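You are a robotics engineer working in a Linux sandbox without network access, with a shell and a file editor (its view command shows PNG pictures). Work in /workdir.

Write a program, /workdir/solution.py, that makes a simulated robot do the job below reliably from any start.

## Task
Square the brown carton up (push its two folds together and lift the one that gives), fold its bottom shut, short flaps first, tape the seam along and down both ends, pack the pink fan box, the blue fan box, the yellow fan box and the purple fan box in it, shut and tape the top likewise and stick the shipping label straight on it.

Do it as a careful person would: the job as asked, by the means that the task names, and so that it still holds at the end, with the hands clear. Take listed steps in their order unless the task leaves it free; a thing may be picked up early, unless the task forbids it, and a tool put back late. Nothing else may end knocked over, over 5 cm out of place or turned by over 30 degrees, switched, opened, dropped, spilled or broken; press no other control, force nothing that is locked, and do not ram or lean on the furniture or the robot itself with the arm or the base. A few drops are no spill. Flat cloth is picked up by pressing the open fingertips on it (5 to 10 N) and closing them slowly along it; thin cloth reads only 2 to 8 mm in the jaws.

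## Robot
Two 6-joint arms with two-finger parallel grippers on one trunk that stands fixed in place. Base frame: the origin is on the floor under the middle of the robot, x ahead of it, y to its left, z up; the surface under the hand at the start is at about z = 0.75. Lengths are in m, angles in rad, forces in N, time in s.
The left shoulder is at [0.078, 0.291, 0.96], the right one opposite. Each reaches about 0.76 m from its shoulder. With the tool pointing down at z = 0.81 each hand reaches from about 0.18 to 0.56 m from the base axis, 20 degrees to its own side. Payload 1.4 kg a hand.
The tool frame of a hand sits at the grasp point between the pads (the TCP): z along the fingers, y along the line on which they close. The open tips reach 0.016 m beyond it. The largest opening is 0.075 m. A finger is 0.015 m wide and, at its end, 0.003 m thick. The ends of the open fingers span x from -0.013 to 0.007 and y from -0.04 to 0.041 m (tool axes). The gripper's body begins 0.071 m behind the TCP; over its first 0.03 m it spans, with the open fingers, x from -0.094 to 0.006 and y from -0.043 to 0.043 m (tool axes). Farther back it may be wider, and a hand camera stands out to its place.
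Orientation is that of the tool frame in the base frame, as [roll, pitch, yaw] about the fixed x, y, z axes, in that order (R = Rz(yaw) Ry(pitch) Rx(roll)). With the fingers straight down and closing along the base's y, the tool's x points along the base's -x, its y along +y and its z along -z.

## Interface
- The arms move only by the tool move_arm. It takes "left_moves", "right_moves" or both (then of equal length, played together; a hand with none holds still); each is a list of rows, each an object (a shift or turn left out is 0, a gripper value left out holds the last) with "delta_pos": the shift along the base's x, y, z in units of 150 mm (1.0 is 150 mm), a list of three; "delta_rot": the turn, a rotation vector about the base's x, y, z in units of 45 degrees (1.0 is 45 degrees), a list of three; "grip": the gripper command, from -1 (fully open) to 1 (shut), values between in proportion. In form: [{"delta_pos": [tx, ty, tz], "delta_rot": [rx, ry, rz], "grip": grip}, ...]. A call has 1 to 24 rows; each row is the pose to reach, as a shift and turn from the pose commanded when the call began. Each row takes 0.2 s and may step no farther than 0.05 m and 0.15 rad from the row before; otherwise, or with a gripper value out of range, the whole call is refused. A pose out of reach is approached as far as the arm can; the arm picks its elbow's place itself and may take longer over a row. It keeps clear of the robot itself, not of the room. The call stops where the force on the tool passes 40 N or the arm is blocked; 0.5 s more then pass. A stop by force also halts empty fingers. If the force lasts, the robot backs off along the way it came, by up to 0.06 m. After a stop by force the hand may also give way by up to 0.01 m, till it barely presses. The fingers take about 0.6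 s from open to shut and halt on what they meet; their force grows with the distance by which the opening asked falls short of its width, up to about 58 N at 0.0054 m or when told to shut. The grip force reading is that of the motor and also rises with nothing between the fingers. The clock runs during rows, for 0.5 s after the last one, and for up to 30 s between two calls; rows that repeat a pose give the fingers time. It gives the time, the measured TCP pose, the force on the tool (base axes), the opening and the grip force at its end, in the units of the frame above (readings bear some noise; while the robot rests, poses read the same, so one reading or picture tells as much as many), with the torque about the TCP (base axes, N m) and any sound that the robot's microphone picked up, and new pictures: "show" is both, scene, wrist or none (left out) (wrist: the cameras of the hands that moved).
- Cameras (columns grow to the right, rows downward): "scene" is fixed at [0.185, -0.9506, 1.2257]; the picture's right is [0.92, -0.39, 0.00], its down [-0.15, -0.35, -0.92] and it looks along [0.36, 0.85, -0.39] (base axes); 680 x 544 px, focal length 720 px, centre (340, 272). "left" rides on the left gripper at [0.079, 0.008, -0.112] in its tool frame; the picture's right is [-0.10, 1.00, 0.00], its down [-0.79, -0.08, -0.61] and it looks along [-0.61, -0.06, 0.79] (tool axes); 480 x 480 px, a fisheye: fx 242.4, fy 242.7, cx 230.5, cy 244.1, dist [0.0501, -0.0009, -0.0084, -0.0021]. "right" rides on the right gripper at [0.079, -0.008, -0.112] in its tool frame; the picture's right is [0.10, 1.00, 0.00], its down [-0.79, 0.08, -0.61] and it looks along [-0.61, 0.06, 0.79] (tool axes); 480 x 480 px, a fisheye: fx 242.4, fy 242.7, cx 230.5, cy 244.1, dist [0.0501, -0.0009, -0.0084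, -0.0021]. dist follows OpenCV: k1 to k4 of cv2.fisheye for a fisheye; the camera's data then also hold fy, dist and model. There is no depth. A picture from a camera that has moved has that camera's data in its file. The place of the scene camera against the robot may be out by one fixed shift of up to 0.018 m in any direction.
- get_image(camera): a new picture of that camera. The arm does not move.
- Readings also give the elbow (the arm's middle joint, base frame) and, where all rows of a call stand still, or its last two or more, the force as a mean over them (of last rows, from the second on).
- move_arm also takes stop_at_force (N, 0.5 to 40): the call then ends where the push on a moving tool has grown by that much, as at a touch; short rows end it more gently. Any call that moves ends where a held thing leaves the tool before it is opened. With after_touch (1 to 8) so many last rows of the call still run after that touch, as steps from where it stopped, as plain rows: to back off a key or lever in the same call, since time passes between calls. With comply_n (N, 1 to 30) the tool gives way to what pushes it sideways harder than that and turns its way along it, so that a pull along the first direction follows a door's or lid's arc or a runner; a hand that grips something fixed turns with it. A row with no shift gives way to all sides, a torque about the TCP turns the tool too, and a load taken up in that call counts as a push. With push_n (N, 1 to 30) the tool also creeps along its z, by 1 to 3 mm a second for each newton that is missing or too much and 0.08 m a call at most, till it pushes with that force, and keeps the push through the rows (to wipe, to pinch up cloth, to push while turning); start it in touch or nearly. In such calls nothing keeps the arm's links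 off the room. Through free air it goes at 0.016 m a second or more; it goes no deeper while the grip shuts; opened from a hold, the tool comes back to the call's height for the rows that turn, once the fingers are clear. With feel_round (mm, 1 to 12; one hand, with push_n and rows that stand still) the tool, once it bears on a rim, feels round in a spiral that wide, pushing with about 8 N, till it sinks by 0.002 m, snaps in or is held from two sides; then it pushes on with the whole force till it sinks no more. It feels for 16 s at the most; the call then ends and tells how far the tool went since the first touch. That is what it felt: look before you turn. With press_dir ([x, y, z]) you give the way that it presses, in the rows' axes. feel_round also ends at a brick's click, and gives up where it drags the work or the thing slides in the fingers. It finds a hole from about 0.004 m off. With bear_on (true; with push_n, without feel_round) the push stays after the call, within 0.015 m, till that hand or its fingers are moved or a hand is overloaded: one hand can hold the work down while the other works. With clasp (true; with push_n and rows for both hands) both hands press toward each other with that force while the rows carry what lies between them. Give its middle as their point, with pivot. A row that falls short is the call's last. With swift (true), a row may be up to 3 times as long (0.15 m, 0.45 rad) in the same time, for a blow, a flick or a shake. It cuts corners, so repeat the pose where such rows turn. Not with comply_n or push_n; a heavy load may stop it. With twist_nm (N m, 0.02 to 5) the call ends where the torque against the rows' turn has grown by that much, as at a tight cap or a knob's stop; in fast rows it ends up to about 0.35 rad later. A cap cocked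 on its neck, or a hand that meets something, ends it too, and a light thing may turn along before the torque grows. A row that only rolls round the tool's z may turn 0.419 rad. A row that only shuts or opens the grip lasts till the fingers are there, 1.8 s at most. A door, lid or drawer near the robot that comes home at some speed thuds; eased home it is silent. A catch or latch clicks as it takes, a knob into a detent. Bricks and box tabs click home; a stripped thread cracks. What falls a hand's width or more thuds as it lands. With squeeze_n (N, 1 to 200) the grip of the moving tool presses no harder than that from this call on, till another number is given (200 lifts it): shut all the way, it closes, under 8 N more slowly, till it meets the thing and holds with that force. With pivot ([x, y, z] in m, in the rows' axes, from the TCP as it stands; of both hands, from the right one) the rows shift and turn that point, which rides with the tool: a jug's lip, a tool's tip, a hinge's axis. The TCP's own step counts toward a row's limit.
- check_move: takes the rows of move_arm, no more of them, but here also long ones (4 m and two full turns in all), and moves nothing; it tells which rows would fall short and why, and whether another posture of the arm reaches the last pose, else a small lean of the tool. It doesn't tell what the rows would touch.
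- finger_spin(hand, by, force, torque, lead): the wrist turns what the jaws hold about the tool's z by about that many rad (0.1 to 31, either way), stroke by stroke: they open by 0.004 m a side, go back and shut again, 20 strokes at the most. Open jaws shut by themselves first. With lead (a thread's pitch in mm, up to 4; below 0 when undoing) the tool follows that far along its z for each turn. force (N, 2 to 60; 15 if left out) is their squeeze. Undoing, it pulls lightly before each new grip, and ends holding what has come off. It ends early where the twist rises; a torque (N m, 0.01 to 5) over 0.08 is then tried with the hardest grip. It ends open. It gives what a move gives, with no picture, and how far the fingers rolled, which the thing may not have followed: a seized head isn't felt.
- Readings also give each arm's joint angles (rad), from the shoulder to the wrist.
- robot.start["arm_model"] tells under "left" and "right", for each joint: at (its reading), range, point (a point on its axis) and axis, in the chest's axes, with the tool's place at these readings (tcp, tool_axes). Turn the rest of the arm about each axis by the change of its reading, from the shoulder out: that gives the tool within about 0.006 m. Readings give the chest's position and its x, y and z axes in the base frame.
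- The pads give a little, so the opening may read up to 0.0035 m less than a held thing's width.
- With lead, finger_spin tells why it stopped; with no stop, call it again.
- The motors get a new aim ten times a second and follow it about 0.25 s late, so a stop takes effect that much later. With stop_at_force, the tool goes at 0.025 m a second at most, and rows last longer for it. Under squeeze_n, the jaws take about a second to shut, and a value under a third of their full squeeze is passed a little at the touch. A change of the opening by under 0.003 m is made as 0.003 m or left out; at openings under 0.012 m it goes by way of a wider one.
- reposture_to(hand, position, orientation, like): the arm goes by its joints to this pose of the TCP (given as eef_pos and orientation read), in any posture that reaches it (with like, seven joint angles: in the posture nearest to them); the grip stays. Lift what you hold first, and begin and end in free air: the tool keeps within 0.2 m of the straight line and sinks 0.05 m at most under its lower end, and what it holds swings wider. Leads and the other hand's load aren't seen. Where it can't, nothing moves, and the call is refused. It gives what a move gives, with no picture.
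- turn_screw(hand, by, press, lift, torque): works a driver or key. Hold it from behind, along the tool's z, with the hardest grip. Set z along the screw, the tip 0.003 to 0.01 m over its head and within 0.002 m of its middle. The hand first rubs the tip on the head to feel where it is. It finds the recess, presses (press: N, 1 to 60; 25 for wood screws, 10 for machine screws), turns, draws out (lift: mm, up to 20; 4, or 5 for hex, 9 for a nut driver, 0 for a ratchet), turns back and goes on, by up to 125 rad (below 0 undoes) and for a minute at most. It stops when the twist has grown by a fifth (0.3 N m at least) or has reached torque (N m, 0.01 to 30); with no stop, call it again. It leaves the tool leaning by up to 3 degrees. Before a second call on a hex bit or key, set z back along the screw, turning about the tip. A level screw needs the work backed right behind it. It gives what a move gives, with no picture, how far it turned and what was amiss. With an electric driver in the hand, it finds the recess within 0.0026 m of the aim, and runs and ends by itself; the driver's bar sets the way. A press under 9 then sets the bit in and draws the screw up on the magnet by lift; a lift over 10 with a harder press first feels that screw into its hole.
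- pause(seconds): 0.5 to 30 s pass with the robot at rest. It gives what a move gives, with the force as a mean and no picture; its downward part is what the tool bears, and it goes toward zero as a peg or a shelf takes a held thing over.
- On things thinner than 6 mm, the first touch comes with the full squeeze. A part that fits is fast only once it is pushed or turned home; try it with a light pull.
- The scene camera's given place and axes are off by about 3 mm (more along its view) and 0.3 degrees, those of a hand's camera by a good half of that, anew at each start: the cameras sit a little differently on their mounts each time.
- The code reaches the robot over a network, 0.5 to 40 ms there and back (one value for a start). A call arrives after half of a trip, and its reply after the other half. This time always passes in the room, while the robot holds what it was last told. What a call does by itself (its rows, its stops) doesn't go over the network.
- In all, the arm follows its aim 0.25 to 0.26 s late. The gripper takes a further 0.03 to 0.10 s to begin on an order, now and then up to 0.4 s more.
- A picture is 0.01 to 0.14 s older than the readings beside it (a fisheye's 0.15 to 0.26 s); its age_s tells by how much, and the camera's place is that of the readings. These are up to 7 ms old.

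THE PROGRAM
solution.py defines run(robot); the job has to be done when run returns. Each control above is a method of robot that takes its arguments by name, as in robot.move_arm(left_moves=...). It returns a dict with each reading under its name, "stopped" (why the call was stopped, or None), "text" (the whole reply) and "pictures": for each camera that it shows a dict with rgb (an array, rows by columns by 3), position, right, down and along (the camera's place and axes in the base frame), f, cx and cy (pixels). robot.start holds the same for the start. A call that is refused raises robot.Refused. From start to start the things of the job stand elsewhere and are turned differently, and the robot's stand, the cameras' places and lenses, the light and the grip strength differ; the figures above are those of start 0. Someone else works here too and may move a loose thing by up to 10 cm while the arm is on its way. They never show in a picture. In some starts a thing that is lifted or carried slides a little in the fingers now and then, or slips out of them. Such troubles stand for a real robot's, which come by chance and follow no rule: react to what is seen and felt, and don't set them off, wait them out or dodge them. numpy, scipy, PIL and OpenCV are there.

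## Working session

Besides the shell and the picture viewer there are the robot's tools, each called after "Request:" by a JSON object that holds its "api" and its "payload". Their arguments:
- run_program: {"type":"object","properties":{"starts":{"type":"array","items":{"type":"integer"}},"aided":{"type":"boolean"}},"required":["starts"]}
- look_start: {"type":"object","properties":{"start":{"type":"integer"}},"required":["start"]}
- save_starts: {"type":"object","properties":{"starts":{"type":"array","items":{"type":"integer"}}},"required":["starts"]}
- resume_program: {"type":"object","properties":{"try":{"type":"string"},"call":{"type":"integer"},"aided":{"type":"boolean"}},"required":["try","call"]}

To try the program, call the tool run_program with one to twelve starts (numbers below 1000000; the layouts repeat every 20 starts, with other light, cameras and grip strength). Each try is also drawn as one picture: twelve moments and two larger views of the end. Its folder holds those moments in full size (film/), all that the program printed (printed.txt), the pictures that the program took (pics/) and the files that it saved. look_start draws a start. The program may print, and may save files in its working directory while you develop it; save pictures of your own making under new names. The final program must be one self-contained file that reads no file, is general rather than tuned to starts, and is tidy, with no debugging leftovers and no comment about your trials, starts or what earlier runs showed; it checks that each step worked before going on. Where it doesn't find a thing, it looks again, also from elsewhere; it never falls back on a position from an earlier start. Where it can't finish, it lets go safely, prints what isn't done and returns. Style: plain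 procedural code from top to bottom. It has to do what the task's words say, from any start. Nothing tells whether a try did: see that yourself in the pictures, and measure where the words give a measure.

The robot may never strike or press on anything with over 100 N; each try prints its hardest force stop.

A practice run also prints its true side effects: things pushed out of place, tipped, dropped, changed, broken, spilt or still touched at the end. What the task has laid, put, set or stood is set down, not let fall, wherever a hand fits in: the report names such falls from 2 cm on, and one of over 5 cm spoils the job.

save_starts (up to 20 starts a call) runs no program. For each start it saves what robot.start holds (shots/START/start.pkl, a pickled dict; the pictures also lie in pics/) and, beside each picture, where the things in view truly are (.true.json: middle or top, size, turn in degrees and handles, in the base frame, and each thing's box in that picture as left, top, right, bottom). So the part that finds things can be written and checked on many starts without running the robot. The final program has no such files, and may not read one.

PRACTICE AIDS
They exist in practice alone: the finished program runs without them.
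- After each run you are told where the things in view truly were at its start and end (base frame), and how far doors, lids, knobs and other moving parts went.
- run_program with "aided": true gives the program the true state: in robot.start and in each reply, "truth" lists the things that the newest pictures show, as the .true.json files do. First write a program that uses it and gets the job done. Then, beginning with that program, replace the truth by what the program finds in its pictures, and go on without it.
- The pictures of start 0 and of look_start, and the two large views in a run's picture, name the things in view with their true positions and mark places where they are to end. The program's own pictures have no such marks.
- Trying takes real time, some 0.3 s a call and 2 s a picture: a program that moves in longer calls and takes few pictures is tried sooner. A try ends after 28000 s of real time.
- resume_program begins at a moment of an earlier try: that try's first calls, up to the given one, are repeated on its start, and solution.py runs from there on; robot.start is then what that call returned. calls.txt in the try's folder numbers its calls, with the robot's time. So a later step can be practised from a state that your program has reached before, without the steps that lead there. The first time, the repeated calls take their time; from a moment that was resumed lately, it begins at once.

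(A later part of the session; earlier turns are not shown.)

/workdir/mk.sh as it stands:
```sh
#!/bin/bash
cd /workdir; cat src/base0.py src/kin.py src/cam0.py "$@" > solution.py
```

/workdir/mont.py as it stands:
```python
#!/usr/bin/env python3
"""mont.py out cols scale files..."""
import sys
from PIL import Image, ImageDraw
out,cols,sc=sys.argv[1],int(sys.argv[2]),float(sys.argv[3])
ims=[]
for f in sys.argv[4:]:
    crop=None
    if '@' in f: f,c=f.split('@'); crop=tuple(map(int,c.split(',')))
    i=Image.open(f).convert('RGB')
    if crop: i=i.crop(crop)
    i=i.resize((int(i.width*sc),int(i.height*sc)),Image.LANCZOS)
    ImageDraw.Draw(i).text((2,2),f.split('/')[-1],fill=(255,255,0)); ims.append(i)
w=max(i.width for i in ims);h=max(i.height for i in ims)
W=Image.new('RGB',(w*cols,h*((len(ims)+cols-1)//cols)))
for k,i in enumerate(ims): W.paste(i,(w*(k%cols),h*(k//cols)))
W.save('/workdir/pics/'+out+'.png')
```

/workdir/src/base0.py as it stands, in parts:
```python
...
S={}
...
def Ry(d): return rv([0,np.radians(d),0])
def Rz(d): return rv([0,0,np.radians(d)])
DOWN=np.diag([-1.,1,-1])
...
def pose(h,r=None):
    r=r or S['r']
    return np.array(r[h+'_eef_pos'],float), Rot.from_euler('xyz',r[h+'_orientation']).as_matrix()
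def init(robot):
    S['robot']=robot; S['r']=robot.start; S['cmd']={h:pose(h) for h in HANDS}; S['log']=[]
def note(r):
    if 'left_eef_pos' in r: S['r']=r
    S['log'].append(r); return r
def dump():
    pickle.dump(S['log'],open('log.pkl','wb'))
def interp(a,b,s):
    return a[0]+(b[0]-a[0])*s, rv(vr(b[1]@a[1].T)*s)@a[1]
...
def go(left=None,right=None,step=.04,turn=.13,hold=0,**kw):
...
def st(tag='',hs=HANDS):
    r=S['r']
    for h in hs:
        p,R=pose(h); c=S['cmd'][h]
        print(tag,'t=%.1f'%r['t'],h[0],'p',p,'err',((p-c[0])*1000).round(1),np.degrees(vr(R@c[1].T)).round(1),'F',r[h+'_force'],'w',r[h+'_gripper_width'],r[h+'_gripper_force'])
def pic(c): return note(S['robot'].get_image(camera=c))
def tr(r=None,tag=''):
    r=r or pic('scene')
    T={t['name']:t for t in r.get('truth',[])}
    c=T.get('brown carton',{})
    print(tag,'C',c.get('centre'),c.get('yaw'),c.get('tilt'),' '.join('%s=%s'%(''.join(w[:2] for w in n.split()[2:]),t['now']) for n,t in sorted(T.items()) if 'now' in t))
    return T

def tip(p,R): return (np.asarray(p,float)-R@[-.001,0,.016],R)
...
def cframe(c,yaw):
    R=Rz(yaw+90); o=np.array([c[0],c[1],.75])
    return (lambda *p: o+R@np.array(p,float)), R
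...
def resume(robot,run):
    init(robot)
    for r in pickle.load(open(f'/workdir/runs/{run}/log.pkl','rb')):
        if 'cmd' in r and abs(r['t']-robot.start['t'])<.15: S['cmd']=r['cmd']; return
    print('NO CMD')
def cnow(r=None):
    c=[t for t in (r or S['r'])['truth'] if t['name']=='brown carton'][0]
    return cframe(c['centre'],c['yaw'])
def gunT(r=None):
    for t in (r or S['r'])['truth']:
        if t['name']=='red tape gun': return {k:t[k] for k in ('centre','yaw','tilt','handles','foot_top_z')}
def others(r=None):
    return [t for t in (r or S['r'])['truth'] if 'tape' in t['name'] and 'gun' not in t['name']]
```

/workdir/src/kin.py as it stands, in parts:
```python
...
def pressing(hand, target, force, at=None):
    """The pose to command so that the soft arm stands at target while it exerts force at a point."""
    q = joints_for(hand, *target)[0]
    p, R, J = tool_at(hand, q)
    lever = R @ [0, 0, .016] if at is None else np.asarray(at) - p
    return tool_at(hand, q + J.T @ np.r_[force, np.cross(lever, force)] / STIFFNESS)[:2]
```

Request:
{"api": "run_program", "payload": {"starts": [0], "aided": true}}

```text
start 0: the program ran to its end; ended at 15 s after 12 calls; force stops 0; side effects: ec gun is still touched; picture: runs/010_start0/film.png
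truly, at the start (base frame, m): brown carton middle [0.32, -0.072, 0.752], turned -89.0 degrees; pink fan box middle [0.319, 0.108, 0.77], turned -3.0 degrees; brown carton inside top [0.275, -0.072, 0.838], turned -89.0 degrees; blue fan box middle [0.286, 0.208, 0.77], turned -5.0 degrees; yellow fan box middle [0.575, 0.018, 0.77], turned 71.0 degrees; purple fan box middle [0.529, 0.16, 0.77], turned 161.0 degrees; shipping label middle [0.677, -0.366, 0.825], turned -119.0 degrees; brown carton back wall middle [0.321, -0.242, 0.762], turned to 178.0 degrees (shut 90.0, open 0.0); brown carton left wall middle [0.319, -0.037, 0.759], turned to 2.0 degrees (shut 90.0, open 0.0); brown carton back bottom flap middle [0.227, -0.243, 0.762], turned to 0.0 degrees (shut 90.0, open 0.0); brown carton front bottom flap middle [0.226, -0.073, 0.752], turned to 0.0 degrees (shut 90.0, open 0.0); brown carton left bottom flap middle [0.229, -0.038, 0.759], turned to 0.0 degrees (shut 90.0, open 0.0); brown carton right wall middle [0.322, -0.277, 0.755], turned to 2.0 degrees (shut 90.0, open 0.0); brown carton back top flap middle [0.415, -0.241, 0.762], turned to 0.0 degrees (shut 90.0, open 0.0); brown carton front top flap middle [0.413, -0.071, 0.752], turned to 0.0 degrees (shut 90.0, open 0.0); brown carton left top flap middle [0.409, -0.036, 0.759], turned to 0.0 degrees (shut 90.0, open 0.0)
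truly, at the end (base frame, m): pink fan box middle [0.319, 0.108, 0.77], turned -3.0 degrees; brown carton inside top [0.275, -0.062, 0.838], turned -92.0 degrees; blue fan box middle [0.286, 0.208, 0.77], turned -5.0 degrees; yellow fan box middle [0.575, 0.018, 0.77], turned 71.0 degrees; purple fan box middle [0.529, 0.16, 0.77], turned 161.0 degrees; shipping label middle [0.677, -0.366, 0.825], turned -119.0 degrees; red tape gun middle [0.356, -0.168, 0.938], turned 32.0 degrees; brown carton front top flap middle [0.413, -0.068, 0.752], turned to 0.0 degrees (shut 90.0, open 0.0); brown carton left top flap middle [0.411, -0.033, 0.759], turned to 0.0 degrees (shut 90.0, open 0.0); brown carton left wall middle [0.321, -0.029, 0.759], turned to 2.0 degrees (shut 90.0, open 0.0); brown carton back top flap middle [0.406, -0.238, 0.761], turned to 0.4 degrees (shut 90.0, open 0.0); brown carton back wall middle [0.312, -0.234, 0.762], turned to 178.0 degrees (shut 90.0, open 0.0); brown carton back bottom flap middle [0.218, -0.23, 0.762], turned to 0.0 degrees (shut 90.0, open 0.0); brown carton right wall middle [0.31, -0.269, 0.755], turned to 2.0 degrees (shut 90.0, open 0.0); brown carton right top flap middle [0.4, -0.273, 0.755], turned to -0.1 degrees (shut 90.0, open 0.0); brown carton right bottom flap middle [0.221, -0.265, 0.755], turned to 0.0 degrees (shut 90.0, open 0.0)
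truly, parts that move: brown carton back wall turns from 90 (shut) to 0 (open) degrees: 178 at the start, 178 to 178 on the way, 178 at the end; brown carton left wall turns from 90 (shut) to 0 (open) degrees: 2 at the start, 2 to 2 on the way, 2 at the end; brown carton back bottom flap turns from 90 (shut) to 0 (open) degrees: 0 at the start, 0 to 0 on the way, 0 at the end; brown carton front bottom flap turns from 90 (shut) to 0 (open) degrees: 0 at the start, 0 to 0 on the way, 0 at the end; brown carton left bottom flap turns from 90 (shut) to 0 (open) degrees: 0 at the start, 0 to 0 on the way, 0 at the end; brown carton right wall turns from 90 (shut) to 0 (open) degrees: 2 at the start, 2 to 2 on the way, 2 at the end; brown carton back top flap turns from 90 (shut) to 0 (open) degrees: 0 at the start, 0 to 0.4 on the way, 0.4 at the end; brown carton front top flap turns from 90 (shut) to 0 (open) degrees: 0 at the start, 0 to 0 on the way, 0 at the end
 t=4.1 l p [0.3011 0.1996 0.9695] err [ 1.1 -0.4 -0.5] [0.2 0.  0.1] F [0.1, -0.1, 0.8] w 0.0749 0.0
 t=4.1 r p [ 0.3608 -0.4776  0.7722] err [-3.   1.7  1.2] [0.2 0.1 0.1] F [-3.5, -0.5, 4.7] w 0.0598 0.1
 t=5.9 r p [ 0.363  -0.4769  0.7725] err [-0.8  2.4  1.5] [0.5 0.1 0. ] F [-1.5, -0.2, 2.8] w 0.0217 57.9
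{'centre': [0.414, -0.451, 0.779], 'yaw': 6.0, 'tilt': 1, 'handles': [[0.323, -0.478, 0.78]], 'foot_top_z': [0.749, 0.81]}
 t=7.6 r p [ 0.3501 -0.4719  0.8758] err [-13.7   7.4 -15.2] [ 1.5  3.7 -0.2] F [0.1, 0.1, -4.8] w 0.0217 57.8
{'centre': [0.399, -0.446, 0.879], 'yaw': 6.0, 'tilt': 4, 'handles': [[0.308, -0.473, 0.886]], 'foot_top_z': [0.84, 0.919]}
 t=11.0 r p [ 0.3015 -0.1943  0.983 ] err [ -3.3  -2.3 -16.5] [-3.6  4.7 -1.1] F [1.2, -2.4, -3.6] w 0.0217 58.2
{'centre': [0.356, -0.168, 0.938], 'yaw': 32.0, 'tilt': 103, 'handles': [[0.285, -0.206, 0.989]], 'foot_top_z': [0.785, 1.092]}
 t=14.8 l p [ 0.4601 -0.0874  0.8812] err [0.1 2.6 1.2] [-0.1 -0.3  0.6] F [0.1, 0.7, 1.7] w 0.0749 0.1
 t=14.8 r p [ 0.3015 -0.194   0.9822] err [ -3.3  -2.  -17.3] [-3.5  4.7 -1.3] F [0.0, -0.6, -3.2] w 0.0217 58.2
```

```bash
cd /workdir; P=runs/010_start0/pics; ls $P | grep png | tr '\n' ' '; ./mont.py z 3 1 $(ls $P/*.png | tail -n +4)
```

```text
000_left.png 000_right.png 000_scene.png 002_right.png 006_right.png 008_right.png 011_right.png 012_scene.png 014_left.png 
```

View /workdir/pics/z.png

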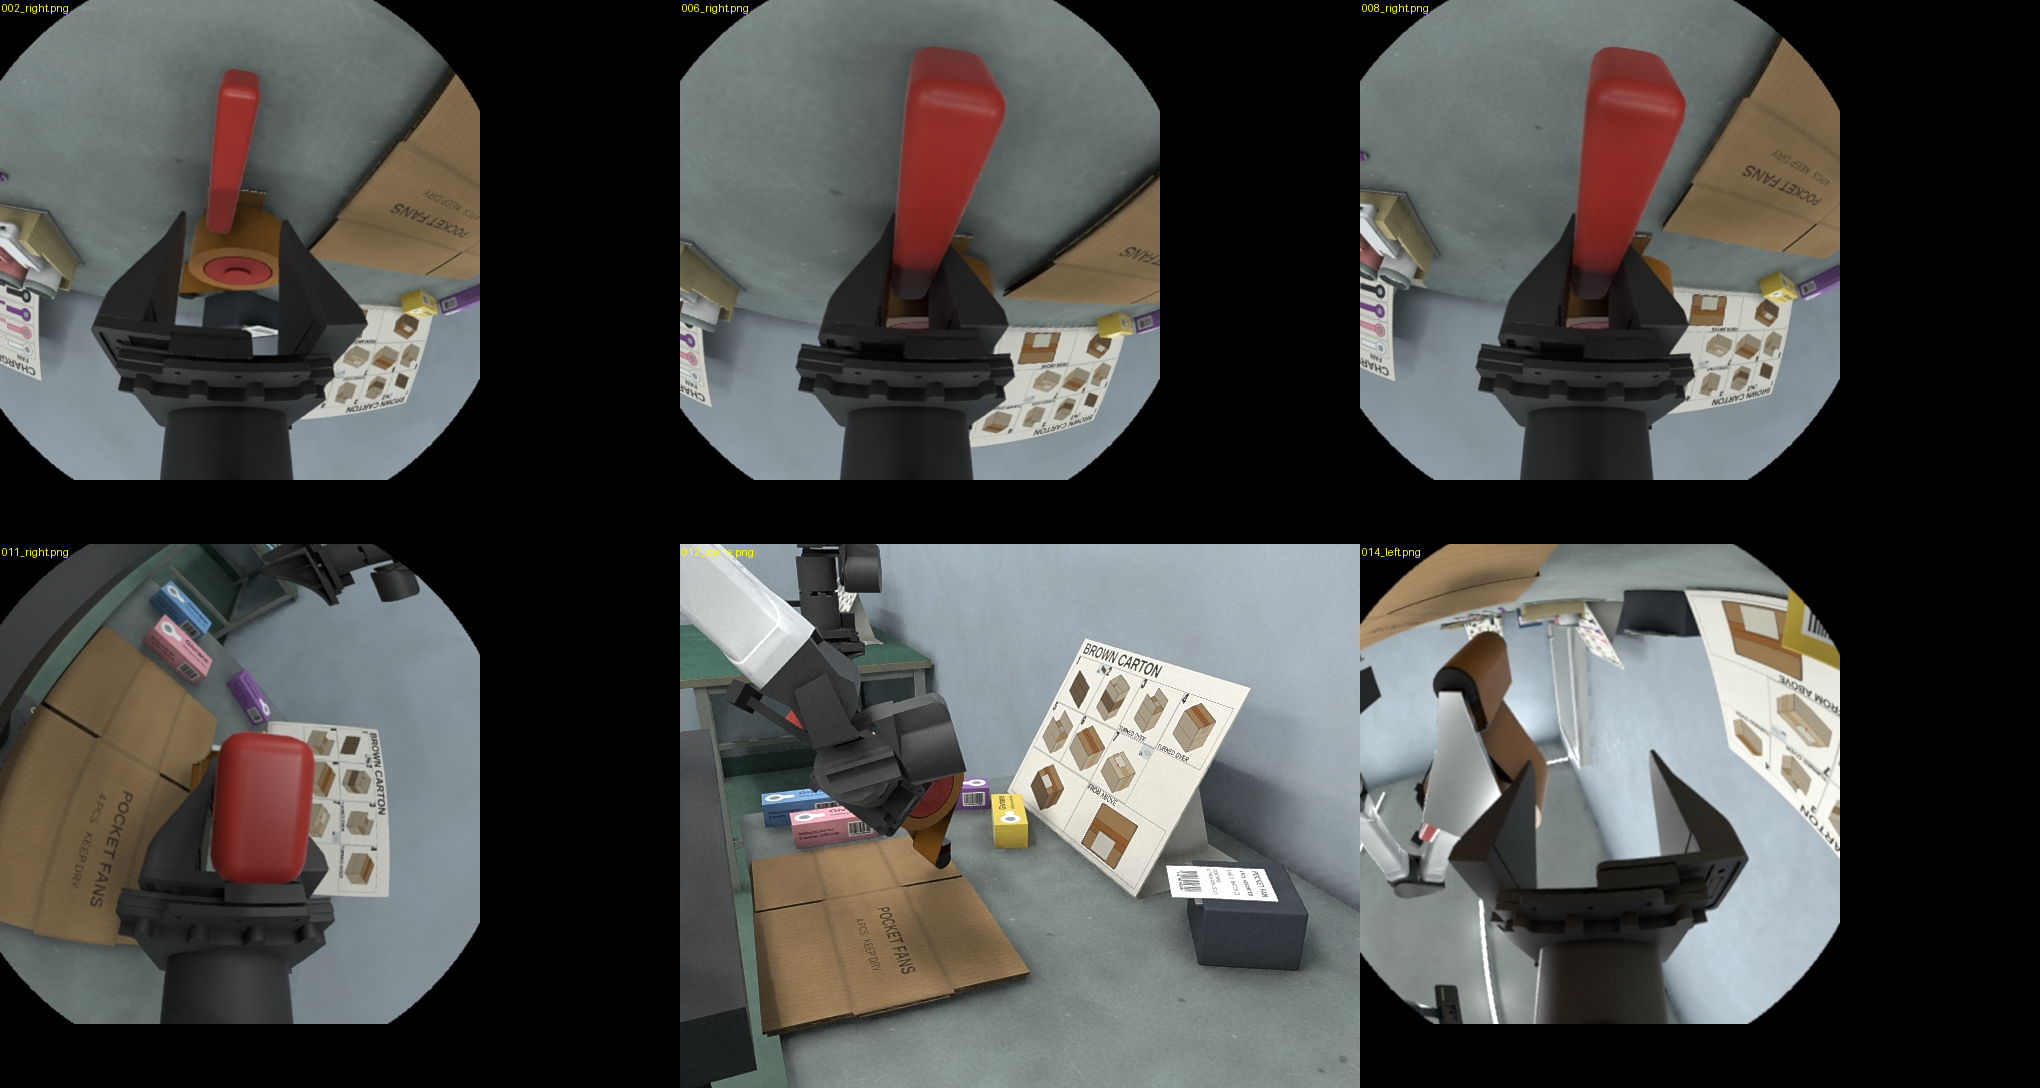

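```bash
cd /workdir; cat >> src/base0.py <<'EOF'
def Gf(al,az):
    X=Rz(az)@Ry(al)@[1,0,0]; Y=Rz(az)@Ry(al)@[0,0,1]; return np.column_stack([X,Y,np.cross(X,Y)])
def gin(tag=''):
    g=gunT(); p,R=pose('right')
    if not g: print(tag,'gun unseen'); return
    d=R.T@(np.array(g['centre'])-g['handles'][0]); print(tag,'beta %.0f'%np.degrees(np.arctan2(-d[0],d[2])),'h',R.T@(g['handles'][0]-p),g['foot_top_z'],g['tilt'],'F',S['r']['right_force'],S['r']['right_moment'],S['r']['right_gripper_width'],S['r'].get('sound',''))
EOF
cat > exp/e4.py <<'EOF'
def run(robot):
    resume(robot,'010_start0')
    Rg=Ry(-25)@DOWN; pg=np.array([-.192,.034,-.008])
    def hand(o,G): return (o+G@pg,G@Rg)
    pic('right')
    for k in range(2): note(robot.pause(seconds=3)); gin('wait')
    a=S['cmd']['right']; b=hand(np.array([.43,-.2,.85]),Gf(40,0))
    for k in range(1,11):
        go(right=interp(a,b,k/10)); gin(k)
    dump()
EOF
./mk.sh exp/e4.py
```

```text
(no output)
```

Request:
{"api": "resume_program", "payload": {"try": "010_start0", "call": 6, "aided": true}}

```text
start 0: the program ran to its end; ended at 24 s after 13 calls; force stops 0; side effects: ec gun is still touched; picture: runs/011_start0/film.png
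truly, at the start (base frame, m): brown carton middle [0.32, -0.072, 0.752], turned -89.0 degrees; pink fan box middle [0.319, 0.108, 0.77], turned -3.0 degrees; brown carton inside top [0.275, -0.072, 0.838], turned -89.0 degrees; blue fan box middle [0.286, 0.208, 0.77], turned -5.0 degrees; yellow fan box middle [0.575, 0.018, 0.77], turned 71.0 degrees; purple fan box middle [0.529, 0.16, 0.77], turned 161.0 degrees; shipping label middle [0.677, -0.366, 0.825], turned -119.0 degrees; brown carton back wall middle [0.321, -0.242, 0.762], turned to 178.0 degrees (shut 90.0, open 0.0); brown carton left wall middle [0.319, -0.037, 0.759], turned to 2.0 degrees (shut 90.0, open 0.0); brown carton back bottom flap middle [0.227, -0.243, 0.762], turned to 0.0 degrees (shut 90.0, open 0.0); brown carton front bottom flap middle [0.226, -0.073, 0.752], turned to 0.0 degrees (shut 90.0, open 0.0); brown carton left bottom flap middle [0.229, -0.038, 0.759], turned to 0.0 degrees (shut 90.0, open 0.0); brown carton right wall middle [0.322, -0.277, 0.755], turned to 2.0 degrees (shut 90.0, open 0.0); brown carton back top flap middle [0.415, -0.241, 0.762], turned to 0.0 degrees (shut 90.0, open 0.0); brown carton front top flap middle [0.413, -0.071, 0.752], turned to 0.0 degrees (shut 90.0, open 0.0); brown carton left top flap middle [0.409, -0.036, 0.759], turned to 0.0 degrees (shut 90.0, open 0.0)
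truly, at the end (base frame, m): brown carton middle [0.268, -0.009, 0.752], turned -75.0 degrees; pink fan box middle [0.302, 0.149, 0.77], turned 12.0 degrees; brown carton inside top [0.225, -0.02, 0.838], turned -75.0 degrees; blue fan box middle [0.285, 0.212, 0.77], turned -2.0 degrees; yellow fan box middle [0.575, 0.018, 0.77], turned 71.0 degrees; purple fan box middle [0.529, 0.16, 0.77], turned 161.0 degrees; shipping label middle [0.677, -0.366, 0.825], turned -119.0 degrees; red tape gun middle [0.357, -0.169, 0.933], turned 29.0 degrees; brown carton back wall middle [0.311, -0.173, 0.762], turned to 178.0 degrees (shut 90.0, open 0.0); brown carton right wall middle [0.32, -0.208, 0.755], turned to 2.0 degrees (shut 90.0, open 0.0); brown carton back bottom flap middle [0.22, -0.197, 0.762], turned to 0.0 degrees (shut 90.0, open 0.0); brown carton right bottom flap middle [0.233, -0.23, 0.755], turned to -0.0 degrees (shut 90.0, open 0.0); brown carton back top flap middle [0.402, -0.15, 0.761], turned to 0.4 degrees (shut 90.0, open 0.0); brown carton right top flap middle [0.407, -0.185, 0.755], turned to -0.0 degrees (shut 90.0, open 0.0); brown carton left top flap middle [0.347, 0.048, 0.758], turned to 0.2 degrees (shut 90.0, open 0.0); brown carton left wall middle [0.259, 0.025, 0.759], turned to 2.0 degrees (shut 90.0, open 0.0)
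truly, parts that move: brown carton back wall turns from 90 (shut) to 0 (open) degrees: 178 at the start, 178 to 178 on the way, 178 at the end; brown carton left wall turns from 90 (shut) to 0 (open) degrees: 2 at the start, 2 to 2 on the way, 2 at the end; brown carton back bottom flap turns from 90 (shut) to 0 (open) degrees: 0 at the start, 0 to 0 on the way, 0 at the end; brown carton front bottom flap turns from 90 (shut) to 0 (open) degrees: 0 at the start, 0 to 0 on the way, 0 at the end; brown carton left bottom flap turns from 90 (shut) to 0 (open) degrees: 0 at the start, 0 to 0 on the way, 0 at the end; brown carton right wall turns from 90 (shut) to 0 (open) degrees: 2 at the start, 2 to 2 on the way, 2 at the end; brown carton back top flap turns from 90 (shut) to 0 (open) degrees: 0 at the start, 0 to 0.5 on the way, 0.4 at the end; brown carton front top flap turns from 90 (shut) to 0 (open) degrees: 0 at the start, 0 to 0 on the way, 0 at the end
wait beta 64 h [ 0.0353  0.0029 -0.0249] [0.84, 0.919] 4 F [-0.5, 0.9, -4.3] [-0.08, 0.29, 0.01] 0.0217 
wait beta 64 h [ 0.0353  0.002  -0.0249] [0.84, 0.919] 4 F [-1.0, 0.1, -5.1] [-0.09, 0.27, 0.0] 0.0217 
1 beta 64 h [ 0.0365 -0.0005 -0.0245] [0.839, 0.948] 10 F [0.6, -0.8, -5.2] [-0.08, 0.27, -0.01] 0.0217 
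2 beta 65 h [ 0.0366 -0.0017 -0.0238] [0.836, 0.973] 17 F [-3.0, 0.8, -4.6] [-0.03, 0.31, 0.03] 0.0217 
3 beta 36 h [ 0.0195 -0.0007 -0.0233] [0.745, 1.018] 45 F [1.0, -0.2, -3.9] [-0.11, 0.22, -0.01] 0.022 
4 beta 36 h [ 0.0187 -0.0033 -0.0229] [0.74, 1.031] 52 F [-0.2, 1.0, -4.3] [-0.16, 0.25, -0.04] 0.022 
5 beta 36 h [ 0.0183 -0.0044 -0.0219] [0.742, 1.043] 58 F [1.8, -1.3, -3.5] [-0.19, 0.16, -0.12] 0.022 
6 beta 37 h [ 0.018  -0.0047 -0.0207] [0.747, 1.056] 65 F [1.3, -2.0, -4.0] [-0.27, 0.23, -0.09] 0.022 
7 beta 37 h [ 0.0172 -0.0068 -0.0194] [0.753, 1.064] 75 F [1.6, -1.9, -3.8] [-0.17, 0.24, 0.05] 0.022 
8 beta 37 h [ 0.0159 -0.0076 -0.0188] [0.763, 1.072] 83 F [0.7, -2.7, -5.1] [-0.16, 0.29, 0.01] 0.022 
9 beta 38 h [ 0.0136 -0.0086 -0.0176] [0.774, 1.079] 92 F [0.3, -0.5, -3.3] [-0.14, 0.29, 0.0] 0.022 
10 beta 40 h [ 0.0099 -0.007  -0.0154] [0.777, 1.088] 101 F [0.8, -2.1, -3.7] [-0.09, 0.35, 0.0] 0.022
```

```bash
cd /workdir
cat > exp/e4.py <<'EOF'
def run(robot):
    init(robot)
    W,C=cnow()
    go(right=(W(-.05,-.42,.18),Ry(-25)@DOWN),left=([.3,.2,.97],DOWN),grip={'right':-.6,'left':.95}); g=gunT(pic('right')); print(g)
    G=Rz(g['yaw']); o=np.array(g['handles'][0])-G@[-.235,.034,0]
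    Rg=Ry(-30)@DOWN; pg=np.array([-.19,.034,-.008])
    def hand(o,G): return (o+G@pg,G@Rg)
    def carry(o,G): return pressing('right',hand(o,G),[0,0,4.3],o+G@[-.12,.05,0])
    p,R=hand(o,G)
    go(right=(p-R[:,2]*.08,R))
    go(right=(p,R),step=.02)
    go(right=(p,R),grip={'right':1},hold=3)
    go(right=carry(o+[0,0,.12],G),step=.02); gin()
    go(right=carry(W(.09,-.2,.10),Gf(45,9))); gin(); st(hs=['right'])
    go(left=(W(.085,-.11,.07),C@Rz(-80)@Ry(-20)@DOWN),grip={'left':-1}); pic('left')
    go(left=(W(.12,-.12,.10),C@Rz(-90)@Ry(-20)@DOWN)); pic('left'); pic('right')
    go(left=tip(W(0,-.02,-.003),C@Rz(-70)@Ry(-25)@DOWN),grip={'left':.95})
    for z in (.04,.03,.02,.01):
        go(right=carry(W(.09,-.2,z),Gf(45,9)),step=.01); gin(z)
    pic('left')
    for x in (.07,.04,0,-.05):
        go(right=carry(W(x,-.2,.01),Gf(45,9)),step=.01); gin(x); st(hs=['right'])
    pic('left'); tr(); print(others())
    go(right=carry(W(-.05,-.2,.07),Gf(45,9)),step=.01); gin(x); st(hs=['right'])
    pic('left'); tr(); print(others())
    dump()
EOF
./mk.sh exp/e4.py
```

```text
(no output)
```

Request:
{"api": "run_program", "payload": {"starts": [7], "aided": true}}

```text
start 7: the program ran to its end; ended at 29 s after 27 calls; force stops 0; side effects: ec carton left is still touched; ec gun is still touched; picture: runs/012_start7/film.png
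truly, at the start (base frame, m): brown carton middle [0.376, -0.057, 0.752], turned -81.0 degrees; pink fan box middle [0.393, 0.149, 0.77], turned 171.0 degrees; brown carton inside top [0.332, -0.064, 0.838], turned -81.0 degrees; blue fan box middle [0.352, 0.269, 0.77], turned 172.0 degrees; yellow fan box middle [0.578, 0.168, 0.77], turned -1.0 degrees; purple fan box middle [0.614, -0.007, 0.77], turned -91.0 degrees; shipping label middle [0.702, -0.299, 0.825], turned -86.0 degrees; brown carton front bottom flap middle [0.283, -0.071, 0.752], turned to 0.0 degrees (shut 90.0, open 0.0); brown carton left bottom flap middle [0.281, -0.036, 0.759], turned to 0.0 degrees (shut 90.0, open 0.0); brown carton left wall middle [0.37, -0.022, 0.759], turned to 2.0 degrees (shut 90.0, open 0.0); brown carton back bottom flap middle [0.309, -0.239, 0.762], turned to 0.0 degrees (shut 90.0, open 0.0); brown carton back wall middle [0.402, -0.225, 0.762], turned to 178.0 degrees (shut 90.0, open 0.0); brown carton left top flap middle [0.459, -0.009, 0.759], turned to 0.0 degrees (shut 90.0, open 0.0); brown carton front top flap middle [0.468, -0.043, 0.752], turned to 0.0 degrees (shut 90.0, open 0.0); brown carton right bottom flap middle [0.318, -0.273, 0.755], turned to -0.0 degrees (shut 90.0, open 0.0); brown carton right wall middle [0.407, -0.26, 0.755], turned to 2.0 degrees (shut 90.0, open 0.0)
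truly, at the end (base frame, m): brown carton middle [0.363, -0.053, 0.752], turned -79.0 degrees; pink fan box middle [0.393, 0.149, 0.77], turned 171.0 degrees; blue fan box middle [0.352, 0.269, 0.77], turned 172.0 degrees; yellow fan box middle [0.578, 0.168, 0.77], turned -1.0 degrees; purple fan box middle [0.614, -0.007, 0.77], turned -91.0 degrees; shipping label middle [0.702, -0.299, 0.825], turned -86.0 degrees; brown carton left wall middle [0.356, -0.018, 0.759], turned to 2.0 degrees (shut 90.0, open 0.0); brown carton left bottom flap middle [0.268, -0.036, 0.759], turned to 0.0 degrees (shut 90.0, open 0.0); red tape gun middle [0.294, -0.269, 0.95], turned 10.0 degrees; brown carton front bottom flap middle [0.271, -0.071, 0.752], turned to 0.1 degrees (shut 90.0, open 0.0); brown carton left top flap middle [0.444, -0.001, 0.759], turned to 0.0 degrees (shut 90.0, open 0.0); brown carton front top flap middle [0.455, -0.034, 0.752], turned to 0.0 degrees (shut 90.0, open 0.0); brown carton back wall middle [0.396, -0.219, 0.762], turned to 178.0 degrees (shut 90.0, open 0.0); brown carton back bottom flap middle [0.304, -0.238, 0.762], turned to 0.0 degrees (shut 90.0, open 0.0); brown carton right bottom flap middle [0.314, -0.271, 0.755], turned to -0.0 degrees (shut 90.0, open 0.0); brown carton back top flap middle [0.488, -0.201, 0.761], turned to 0.4 degrees (shut 90.0, open 0.0)
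truly, parts that move: brown carton front bottom flap turns from 90 (shut) to 0 (open) degrees: 0 at the start, 0 to 0.1 on the way, 0.1 at the end; brown carton left bottom flap turns from 90 (shut) to 0 (open) degrees: 0 at the start, 0 to 0 on the way, 0 at the end; brown carton left wall turns from 90 (shut) to 0 (open) degrees: 2 at the start, 2 to 2 on the way, 2 at the end; brown carton back bottom flap turns from 90 (shut) to 0 (open) degrees: 0 at the start, 0 to 0 on the way, 0 at the end; brown carton back wall turns from 90 (shut) to 0 (open) degrees: 178 at the start, 178 to 178 on the way, 178 at the end; brown carton left top flap turns from 90 (shut) to 0 (open) degrees: 0 at the start, 0 to 0 on the way, 0 at the end; brown carton front top flap turns from 90 (shut) to 0 (open) degrees: 0 at the start, 0 to 0 on the way, 0 at the end; brown carton right bottom flap turns from 90 (shut) to 0 (open) degrees: -0 at the start, -0 to -0 on the way, -0 at the end
 [0.859, 0.923] 1 F [-0.6, 0.1, -5.0] [-0.03, 0.28, -0.03] 0.0219 
 beta 59 h [ 0.0321 -0.003  -0.0274] [0.828, 1.134] 90 F [0.9, -0.6, -4.3] [-0.02, 0.29, 0.04] 0.0218 
 t=12.2 r p [ 0.3867 -0.2506  1.0075] err [ -3.8  -2.3 -19.4] [-3.5  3.5  1.1] F [0.9, -0.6, -4.3] w 0.0218 52.0
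REACH left 10 11 (array([-0.8155,  1.3905,  0.2402,  1.1905, -0.1411,  0.4008]), np.float64(0.05088068265065743))
REACH left 1 2 (array([-0.7749,  1.35  ,  0.2402,  1.2671, -0.2054,  0.6093]), np.float64(0.08872760032073573))
REACH left 0 5 (array([-0.7859,  1.3679,  0.2402,  1.2176, -0.1889,  0.5283]), np.float64(0.048239697306482976))
0.04 beta 60 h [ 0.0328 -0.0018 -0.0275] [0.772, 1.077] 90 F [0.5, -0.3, -3.1] [-0.01, 0.31, 0.0] 0.0218 
0.03 beta 59 h [ 0.0329 -0.0023 -0.0264] [0.762, 1.067] 90 F [0.6, 0.0, -3.5] [-0.01, 0.32, -0.01] 0.0218 
0.02 beta 59 h [ 0.0326 -0.0025 -0.0275] [0.758, 1.061] 90 F [-0.4, -1.2, -2.5] [-0.04, 0.21, -0.02] 0.0218 
0.01 beta 59 h [ 0.0332 -0.0024 -0.0275] [0.758, 1.055] 90 F [-1.2, 0.3, -0.5] [-0.11, -0.01, 0.0] 0.0218 
0.07 beta 59 h [ 0.0334 -0.0019 -0.0262] [0.758, 1.051] 90 F [0.9, -1.3, -0.7] [-0.06, -0.12, 0.03] 0.0218 
 t=22.8 r p [ 0.3739 -0.2538  0.9253] err [ 1.3 -1.7 -9.7] [-2.2 -1.9  1.1] F [0.9, -1.3, -0.7] w 0.0218 51.6
0.04 beta 59 h [ 0.0336 -0.003  -0.0267] [0.758, 1.053] 91 F [-0.2, 1.4, -1.1] [-0.02, -0.13, -0.03] 0.0218 
 t=24.1 r p [ 0.3437 -0.2565  0.9266] err [ 0.6  0.2 -6.8] [-1.3 -1.8  0.6] F [-0.2, 1.4, -1.1] w 0.0218 52.1
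0 beta 59 h [ 0.0334 -0.0023 -0.0268] [0.758, 1.053] 92 F [0.7, -0.1, 0.7] [-0.01, -0.32, 0.02] 0.0218 
 t=25.6 r p [ 0.3062 -0.2645  0.9271] err [ 3.  -1.8 -4.5] [-0.5 -2.4  0.3] F [0.7, -0.1, 0.7] w 0.0218 51.7
-0.05 beta 59 h [ 0.0329 -0.0032 -0.0257] [0.758, 1.053] 91 F [1.8, -0.1, -0.7] [0.02, -0.34, -0.03] 0.0218 
 t=27.4 r p [ 0.2583 -0.2727  0.9274] err [ 5.8 -2.9 -3.3] [-0.7 -3.6 -0.4] F [1.8, -0.1, -0.7] w 0.0218 52.1
 C [0.363, -0.053, 0.752] -79.0 0 babofl=0.0 bawa=178.0 frbofl=0.1 frtofl=0.0 lebofl=0.0 letofl=0.0 lewa=2.0 ribofl=-0.0
[]
REACH right 6 7 (array([-0.6581,  0.2457,  2.2161,  1.5437,  1.0692, -0.2077]), np.float64(-0.2319561192649388))
-0.05 beta 59 h [ 0.0334 -0.0044 -0.0262] [0.798, 1.102] 90 F [0.5, 0.2, -3.9] [-0.07, 0.28, 0.01] 0.0218 
 t=29.4 r p [ 0.2475 -0.2712  0.9763] err [ -4.9  -1.5 -14.6] [-2.5  0.4  1.6] F [0.5, 0.2, -3.9] w 0.0218 51.9
 C [0.363, -0.053, 0.752] -79.0 0 babofl=0.0 bawa=178.0 frbofl=0.1 frtofl=0.0 lebofl=0.0 letofl=0.0 lewa=2.0 ribofl=-0.0
[]
```

```bash
cd /workdir; P=runs/012_start7/pics; ls $P | grep png | tr '\n' ' '; ./mont.py z 4 1 $(ls $P/*left.png | tail -n +2) $(ls $P/*right.png | tail -n 1) $(ls $P/*scene.png | tail -n 2 | sed 's/$/@150,60,630,540/')
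```

```text
000_left.png 000_right.png 000_scene.png 002_right.png 011_left.png 013_left.png 014_right.png 021_left.png 027_left.png 028_scene.png 030_left.png 031_scene.png 
```

View /workdir/pics/z.png

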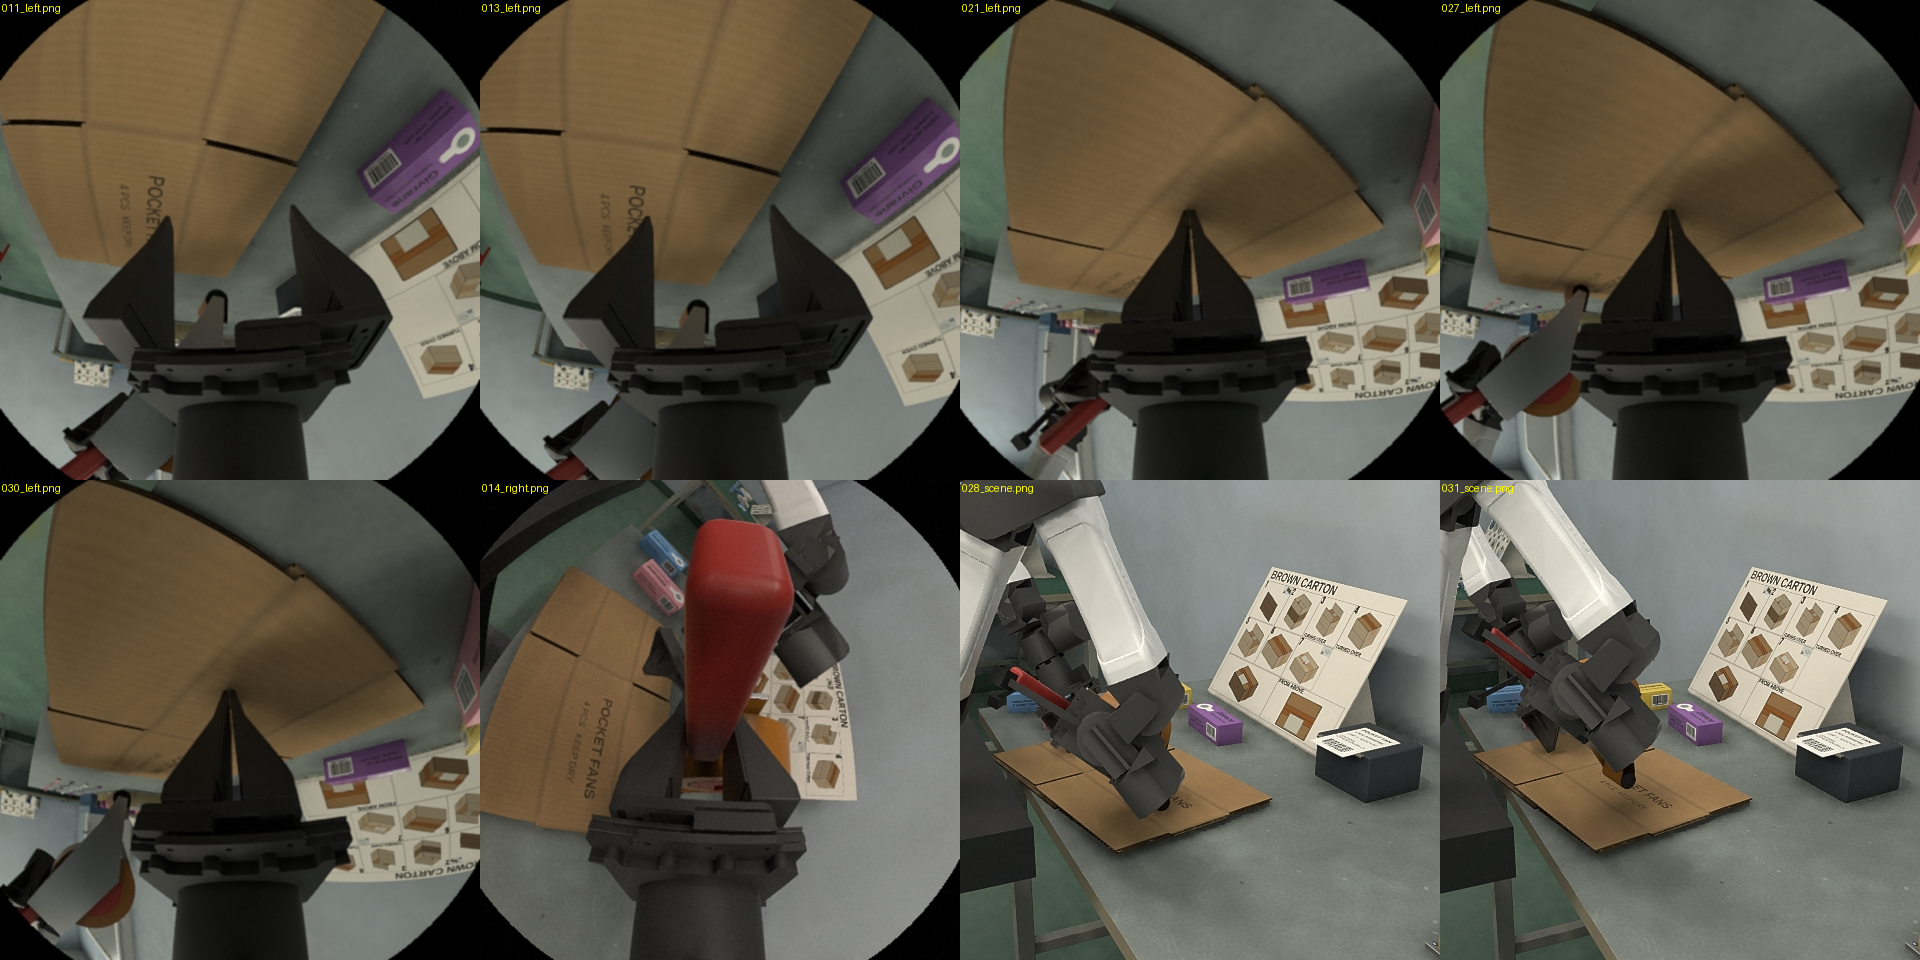

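```bash
cd /workdir; sed -n 8,10p runs/012_start7/calls.txt; cat > exp/e4.py <<'EOF'
def run(robot):
    resume(robot,'012_start7')
    W,C=cframe([.376,-.057],-81)
    Rg=Ry(-30)@DOWN; pg=np.array([-.19,.034,-.008])
    def hand(o,G): return (o+G@pg,G@Rg)
    def carry(o,G,f=0): return pressing('right',pressing('right',hand(o,G),[0,0,4.3],o+G@[-.12,.05,0]),[0,0,-f],o)
    go(right=carry(np.array([.40,.0,.84]),Gf(55,25))); gin()
    go(left=([.42,.07,.83],Rz(-80)@Ry(-35)@DOWN),grip={'left':-1}); pic('left')
    go(left=([.44,.05,.87],Rz(-70)@Ry(-50)@DOWN),grip={'left':-1}); pic('left')
    go(right=carry(W(.04,-.12,.06),Gf(70,9)))
    go(left=tip(W(0,.06,.03),C@Rz(-50)@Ry(-25)@DOWN),grip={'left':.95})
    go(left=tip(W(0,.06,-.015),C@Rz(-50)@Ry(-25)@DOWN),grip={'left':.95})
    for f in (0,6,12,18):
        go(right=carry(W(.04,-.12,.026),Gf(70,9),f),step=.01,hold=3); gin(f)
    for x in (.02,-.01,-.05):
        go(right=carry(W(x,-.12,.026),Gf(70,9),12),step=.01); gin(x)
    go(right=carry(W(-.05,-.12,.06),Gf(70,9)),step=.01); gin(x)
    pic('left'); tr(); print(others())
    dump()
EOF
./mk.sh exp/e4.py
```

```text
8 14.8 s move_arm
9 14.8 s get_image
10 15.5 s move_arm
```

Request:
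{"api": "resume_program", "payload": {"try": "012_start7", "call": 7, "aided": true}}

```text
start 7: the program ran to its end; ended at 36 s after 18 calls; force stops 0; side effects: ec carton left is still touched; ec gun is still touched; picture: runs/013_start7/film.png
truly, at the start (base frame, m): brown carton middle [0.376, -0.057, 0.752], turned -81.0 degrees; pink fan box middle [0.393, 0.149, 0.77], turned 171.0 degrees; brown carton inside top [0.332, -0.064, 0.838], turned -81.0 degrees; blue fan box middle [0.352, 0.269, 0.77], turned 172.0 degrees; yellow fan box middle [0.578, 0.168, 0.77], turned -1.0 degrees; purple fan box middle [0.614, -0.007, 0.77], turned -91.0 degrees; shipping label middle [0.702, -0.299, 0.825], turned -86.0 degrees; brown carton front bottom flap middle [0.283, -0.071, 0.752], turned to 0.0 degrees (shut 90.0, open 0.0); brown carton left bottom flap middle [0.281, -0.036, 0.759], turned to 0.0 degrees (shut 90.0, open 0.0); brown carton left wall middle [0.37, -0.022, 0.759], turned to 2.0 degrees (shut 90.0, open 0.0); brown carton back bottom flap middle [0.309, -0.239, 0.762], turned to 0.0 degrees (shut 90.0, open 0.0); brown carton back wall middle [0.402, -0.225, 0.762], turned to 178.0 degrees (shut 90.0, open 0.0); brown carton left top flap middle [0.459, -0.009, 0.759], turned to 0.0 degrees (shut 90.0, open 0.0); brown carton front top flap middle [0.468, -0.043, 0.752], turned to 0.0 degrees (shut 90.0, open 0.0); brown carton right bottom flap middle [0.318, -0.273, 0.755], turned to -0.0 degrees (shut 90.0, open 0.0); brown carton right wall middle [0.407, -0.26, 0.755], turned to 2.0 degrees (shut 90.0, open 0.0)
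truly, at the end (base frame, m): brown carton middle [0.38, -0.061, 0.752], turned -82.0 degrees; pink fan box middle [0.393, 0.149, 0.77], turned 171.0 degrees; brown carton inside top [0.336, -0.068, 0.838], turned -82.0 degrees; blue fan box middle [0.352, 0.269, 0.77], turned 172.0 degrees; yellow fan box middle [0.578, 0.168, 0.77], turned -1.0 degrees; purple fan box middle [0.614, -0.007, 0.77], turned -91.0 degrees; shipping label middle [0.702, -0.299, 0.825], turned -86.0 degrees; brown carton left wall middle [0.375, -0.027, 0.758], turned to 2.0 degrees (shut 90.0, open 0.0); red tape gun middle [0.343, -0.182, 0.954], turned 7.0 degrees; brown carton left bottom flap middle [0.286, -0.04, 0.758], turned to 0.0 degrees (shut 90.0, open 0.0); brown carton left top flap middle [0.463, -0.013, 0.758], turned to 0.0 degrees (shut 90.0, open 0.0); brown carton front bottom flap middle [0.287, -0.075, 0.752], turned to 0.1 degrees (shut 90.0, open 0.0); brown carton front top flap middle [0.472, -0.048, 0.752], turned to 0.1 degrees (shut 90.0, open 0.0); brown carton back wall middle [0.405, -0.229, 0.762], turned to 178.0 degrees (shut 90.0, open 0.0); brown carton back bottom flap middle [0.312, -0.243, 0.762], turned to 0.0 degrees (shut 90.0, open 0.0); brown carton back top flap middle [0.497, -0.216, 0.762], turned to 0.0 degrees (shut 90.0, open 0.0)
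truly, parts that move: brown carton front bottom flap turns from 90 (shut) to 0 (open) degrees: 0 at the start, 0 to 0.1 on the way, 0.1 at the end; brown carton left bottom flap turns from 90 (shut) to 0 (open) degrees: 0 at the start, 0 to 0 on the way, 0 at the end; brown carton left wall turns from 90 (shut) to 0 (open) degrees: 2 at the start, 2 to 2 on the way, 2 at the end; brown carton back bottom flap turns from 90 (shut) to 0 (open) degrees: 0 at the start, 0 to 0 on the way, 0 at the end; brown carton back wall turns from 90 (shut) to 0 (open) degrees: 178 at the start, 178 to 178 on the way, 178 at the end; brown carton left top flap turns from 90 (shut) to 0 (open) degrees: 0 at the start, 0 to 0 on the way, 0 at the end; brown carton front top flap turns from 90 (shut) to 0 (open) degrees: 0 at the start, 0 to 0.1 on the way, 0.1 at the end; brown carton right bottom flap turns from 90 (shut) to 0 (open) degrees: -0 at the start, -0 to -0 on the way, -0 at the end
 beta 60 h [ 0.0329 -0.0022 -0.0251] [0.821, 1.144] 90 F [1.3, 0.0, -5.0] [-0.06, 0.25, 0.06] 0.0218 
0 beta 61 h [ 0.0333 -0.0019 -0.0262] [0.76, 1.092] 90 F [-0.9, 0.2, -2.9] [-0.02, 0.2, 0.03] 0.0219 
6 beta 60 h [ 0.0339 -0.0018 -0.0263] [0.76, 1.091] 90 F [-0.1, -0.7, 2.4] [-0.09, 0.0, 0.01] 0.0219 
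12 beta 60 h [ 0.0352 -0.0009 -0.0278] [0.76, 1.091] 90 F [-0.7, -1.1, 9.1] [-0.15, -0.19, 0.0] 0.0219 
18 beta 60 h [ 0.0367 -0.0004 -0.0273] [0.759, 1.091] 90 F [0.3, -0.9, 14.4] [-0.14, -0.37, -0.02] 0.0219 
0.02 beta 60 h [ 0.0352 -0.0003 -0.0267] [0.759, 1.091] 90 F [-0.3, 1.0, 6.0] [0.12, -0.45, -0.06] 0.0219 
-0.01 beta 60 h [ 0.0348 -0.0012 -0.0264] [0.759, 1.091] 89 F [1.2, 0.7, 5.6] [0.18, -0.44, 0.01] 0.0219 
-0.05 beta 60 h [ 0.0348 -0.0012 -0.026 ] [0.759, 1.091] 89 F [3.0, -0.6, 6.0] [0.19, -0.49, -0.01] 0.0219 
-0.05 beta 60 h [ 0.0326 -0.0031 -0.0253] [0.788, 1.12] 89 F [-2.1, 2.4, -5.0] [0.02, 0.17, -0.02] 0.0219 
 C [0.38, -0.061, 0.752] -82.0 0 babofl=0.0 batofl=0.0 bawa=178.0 frbofl=0.1 frtofl=0.1 lebofl=0.0 letofl=0.0 lewa=2.0
[]
```

```bash
cd /workdir; P=runs/013_start7/pics; ./mont.py z 3 1.3 $(ls $P/*left.png | tail -n 3)
```

```text
(no output)
```

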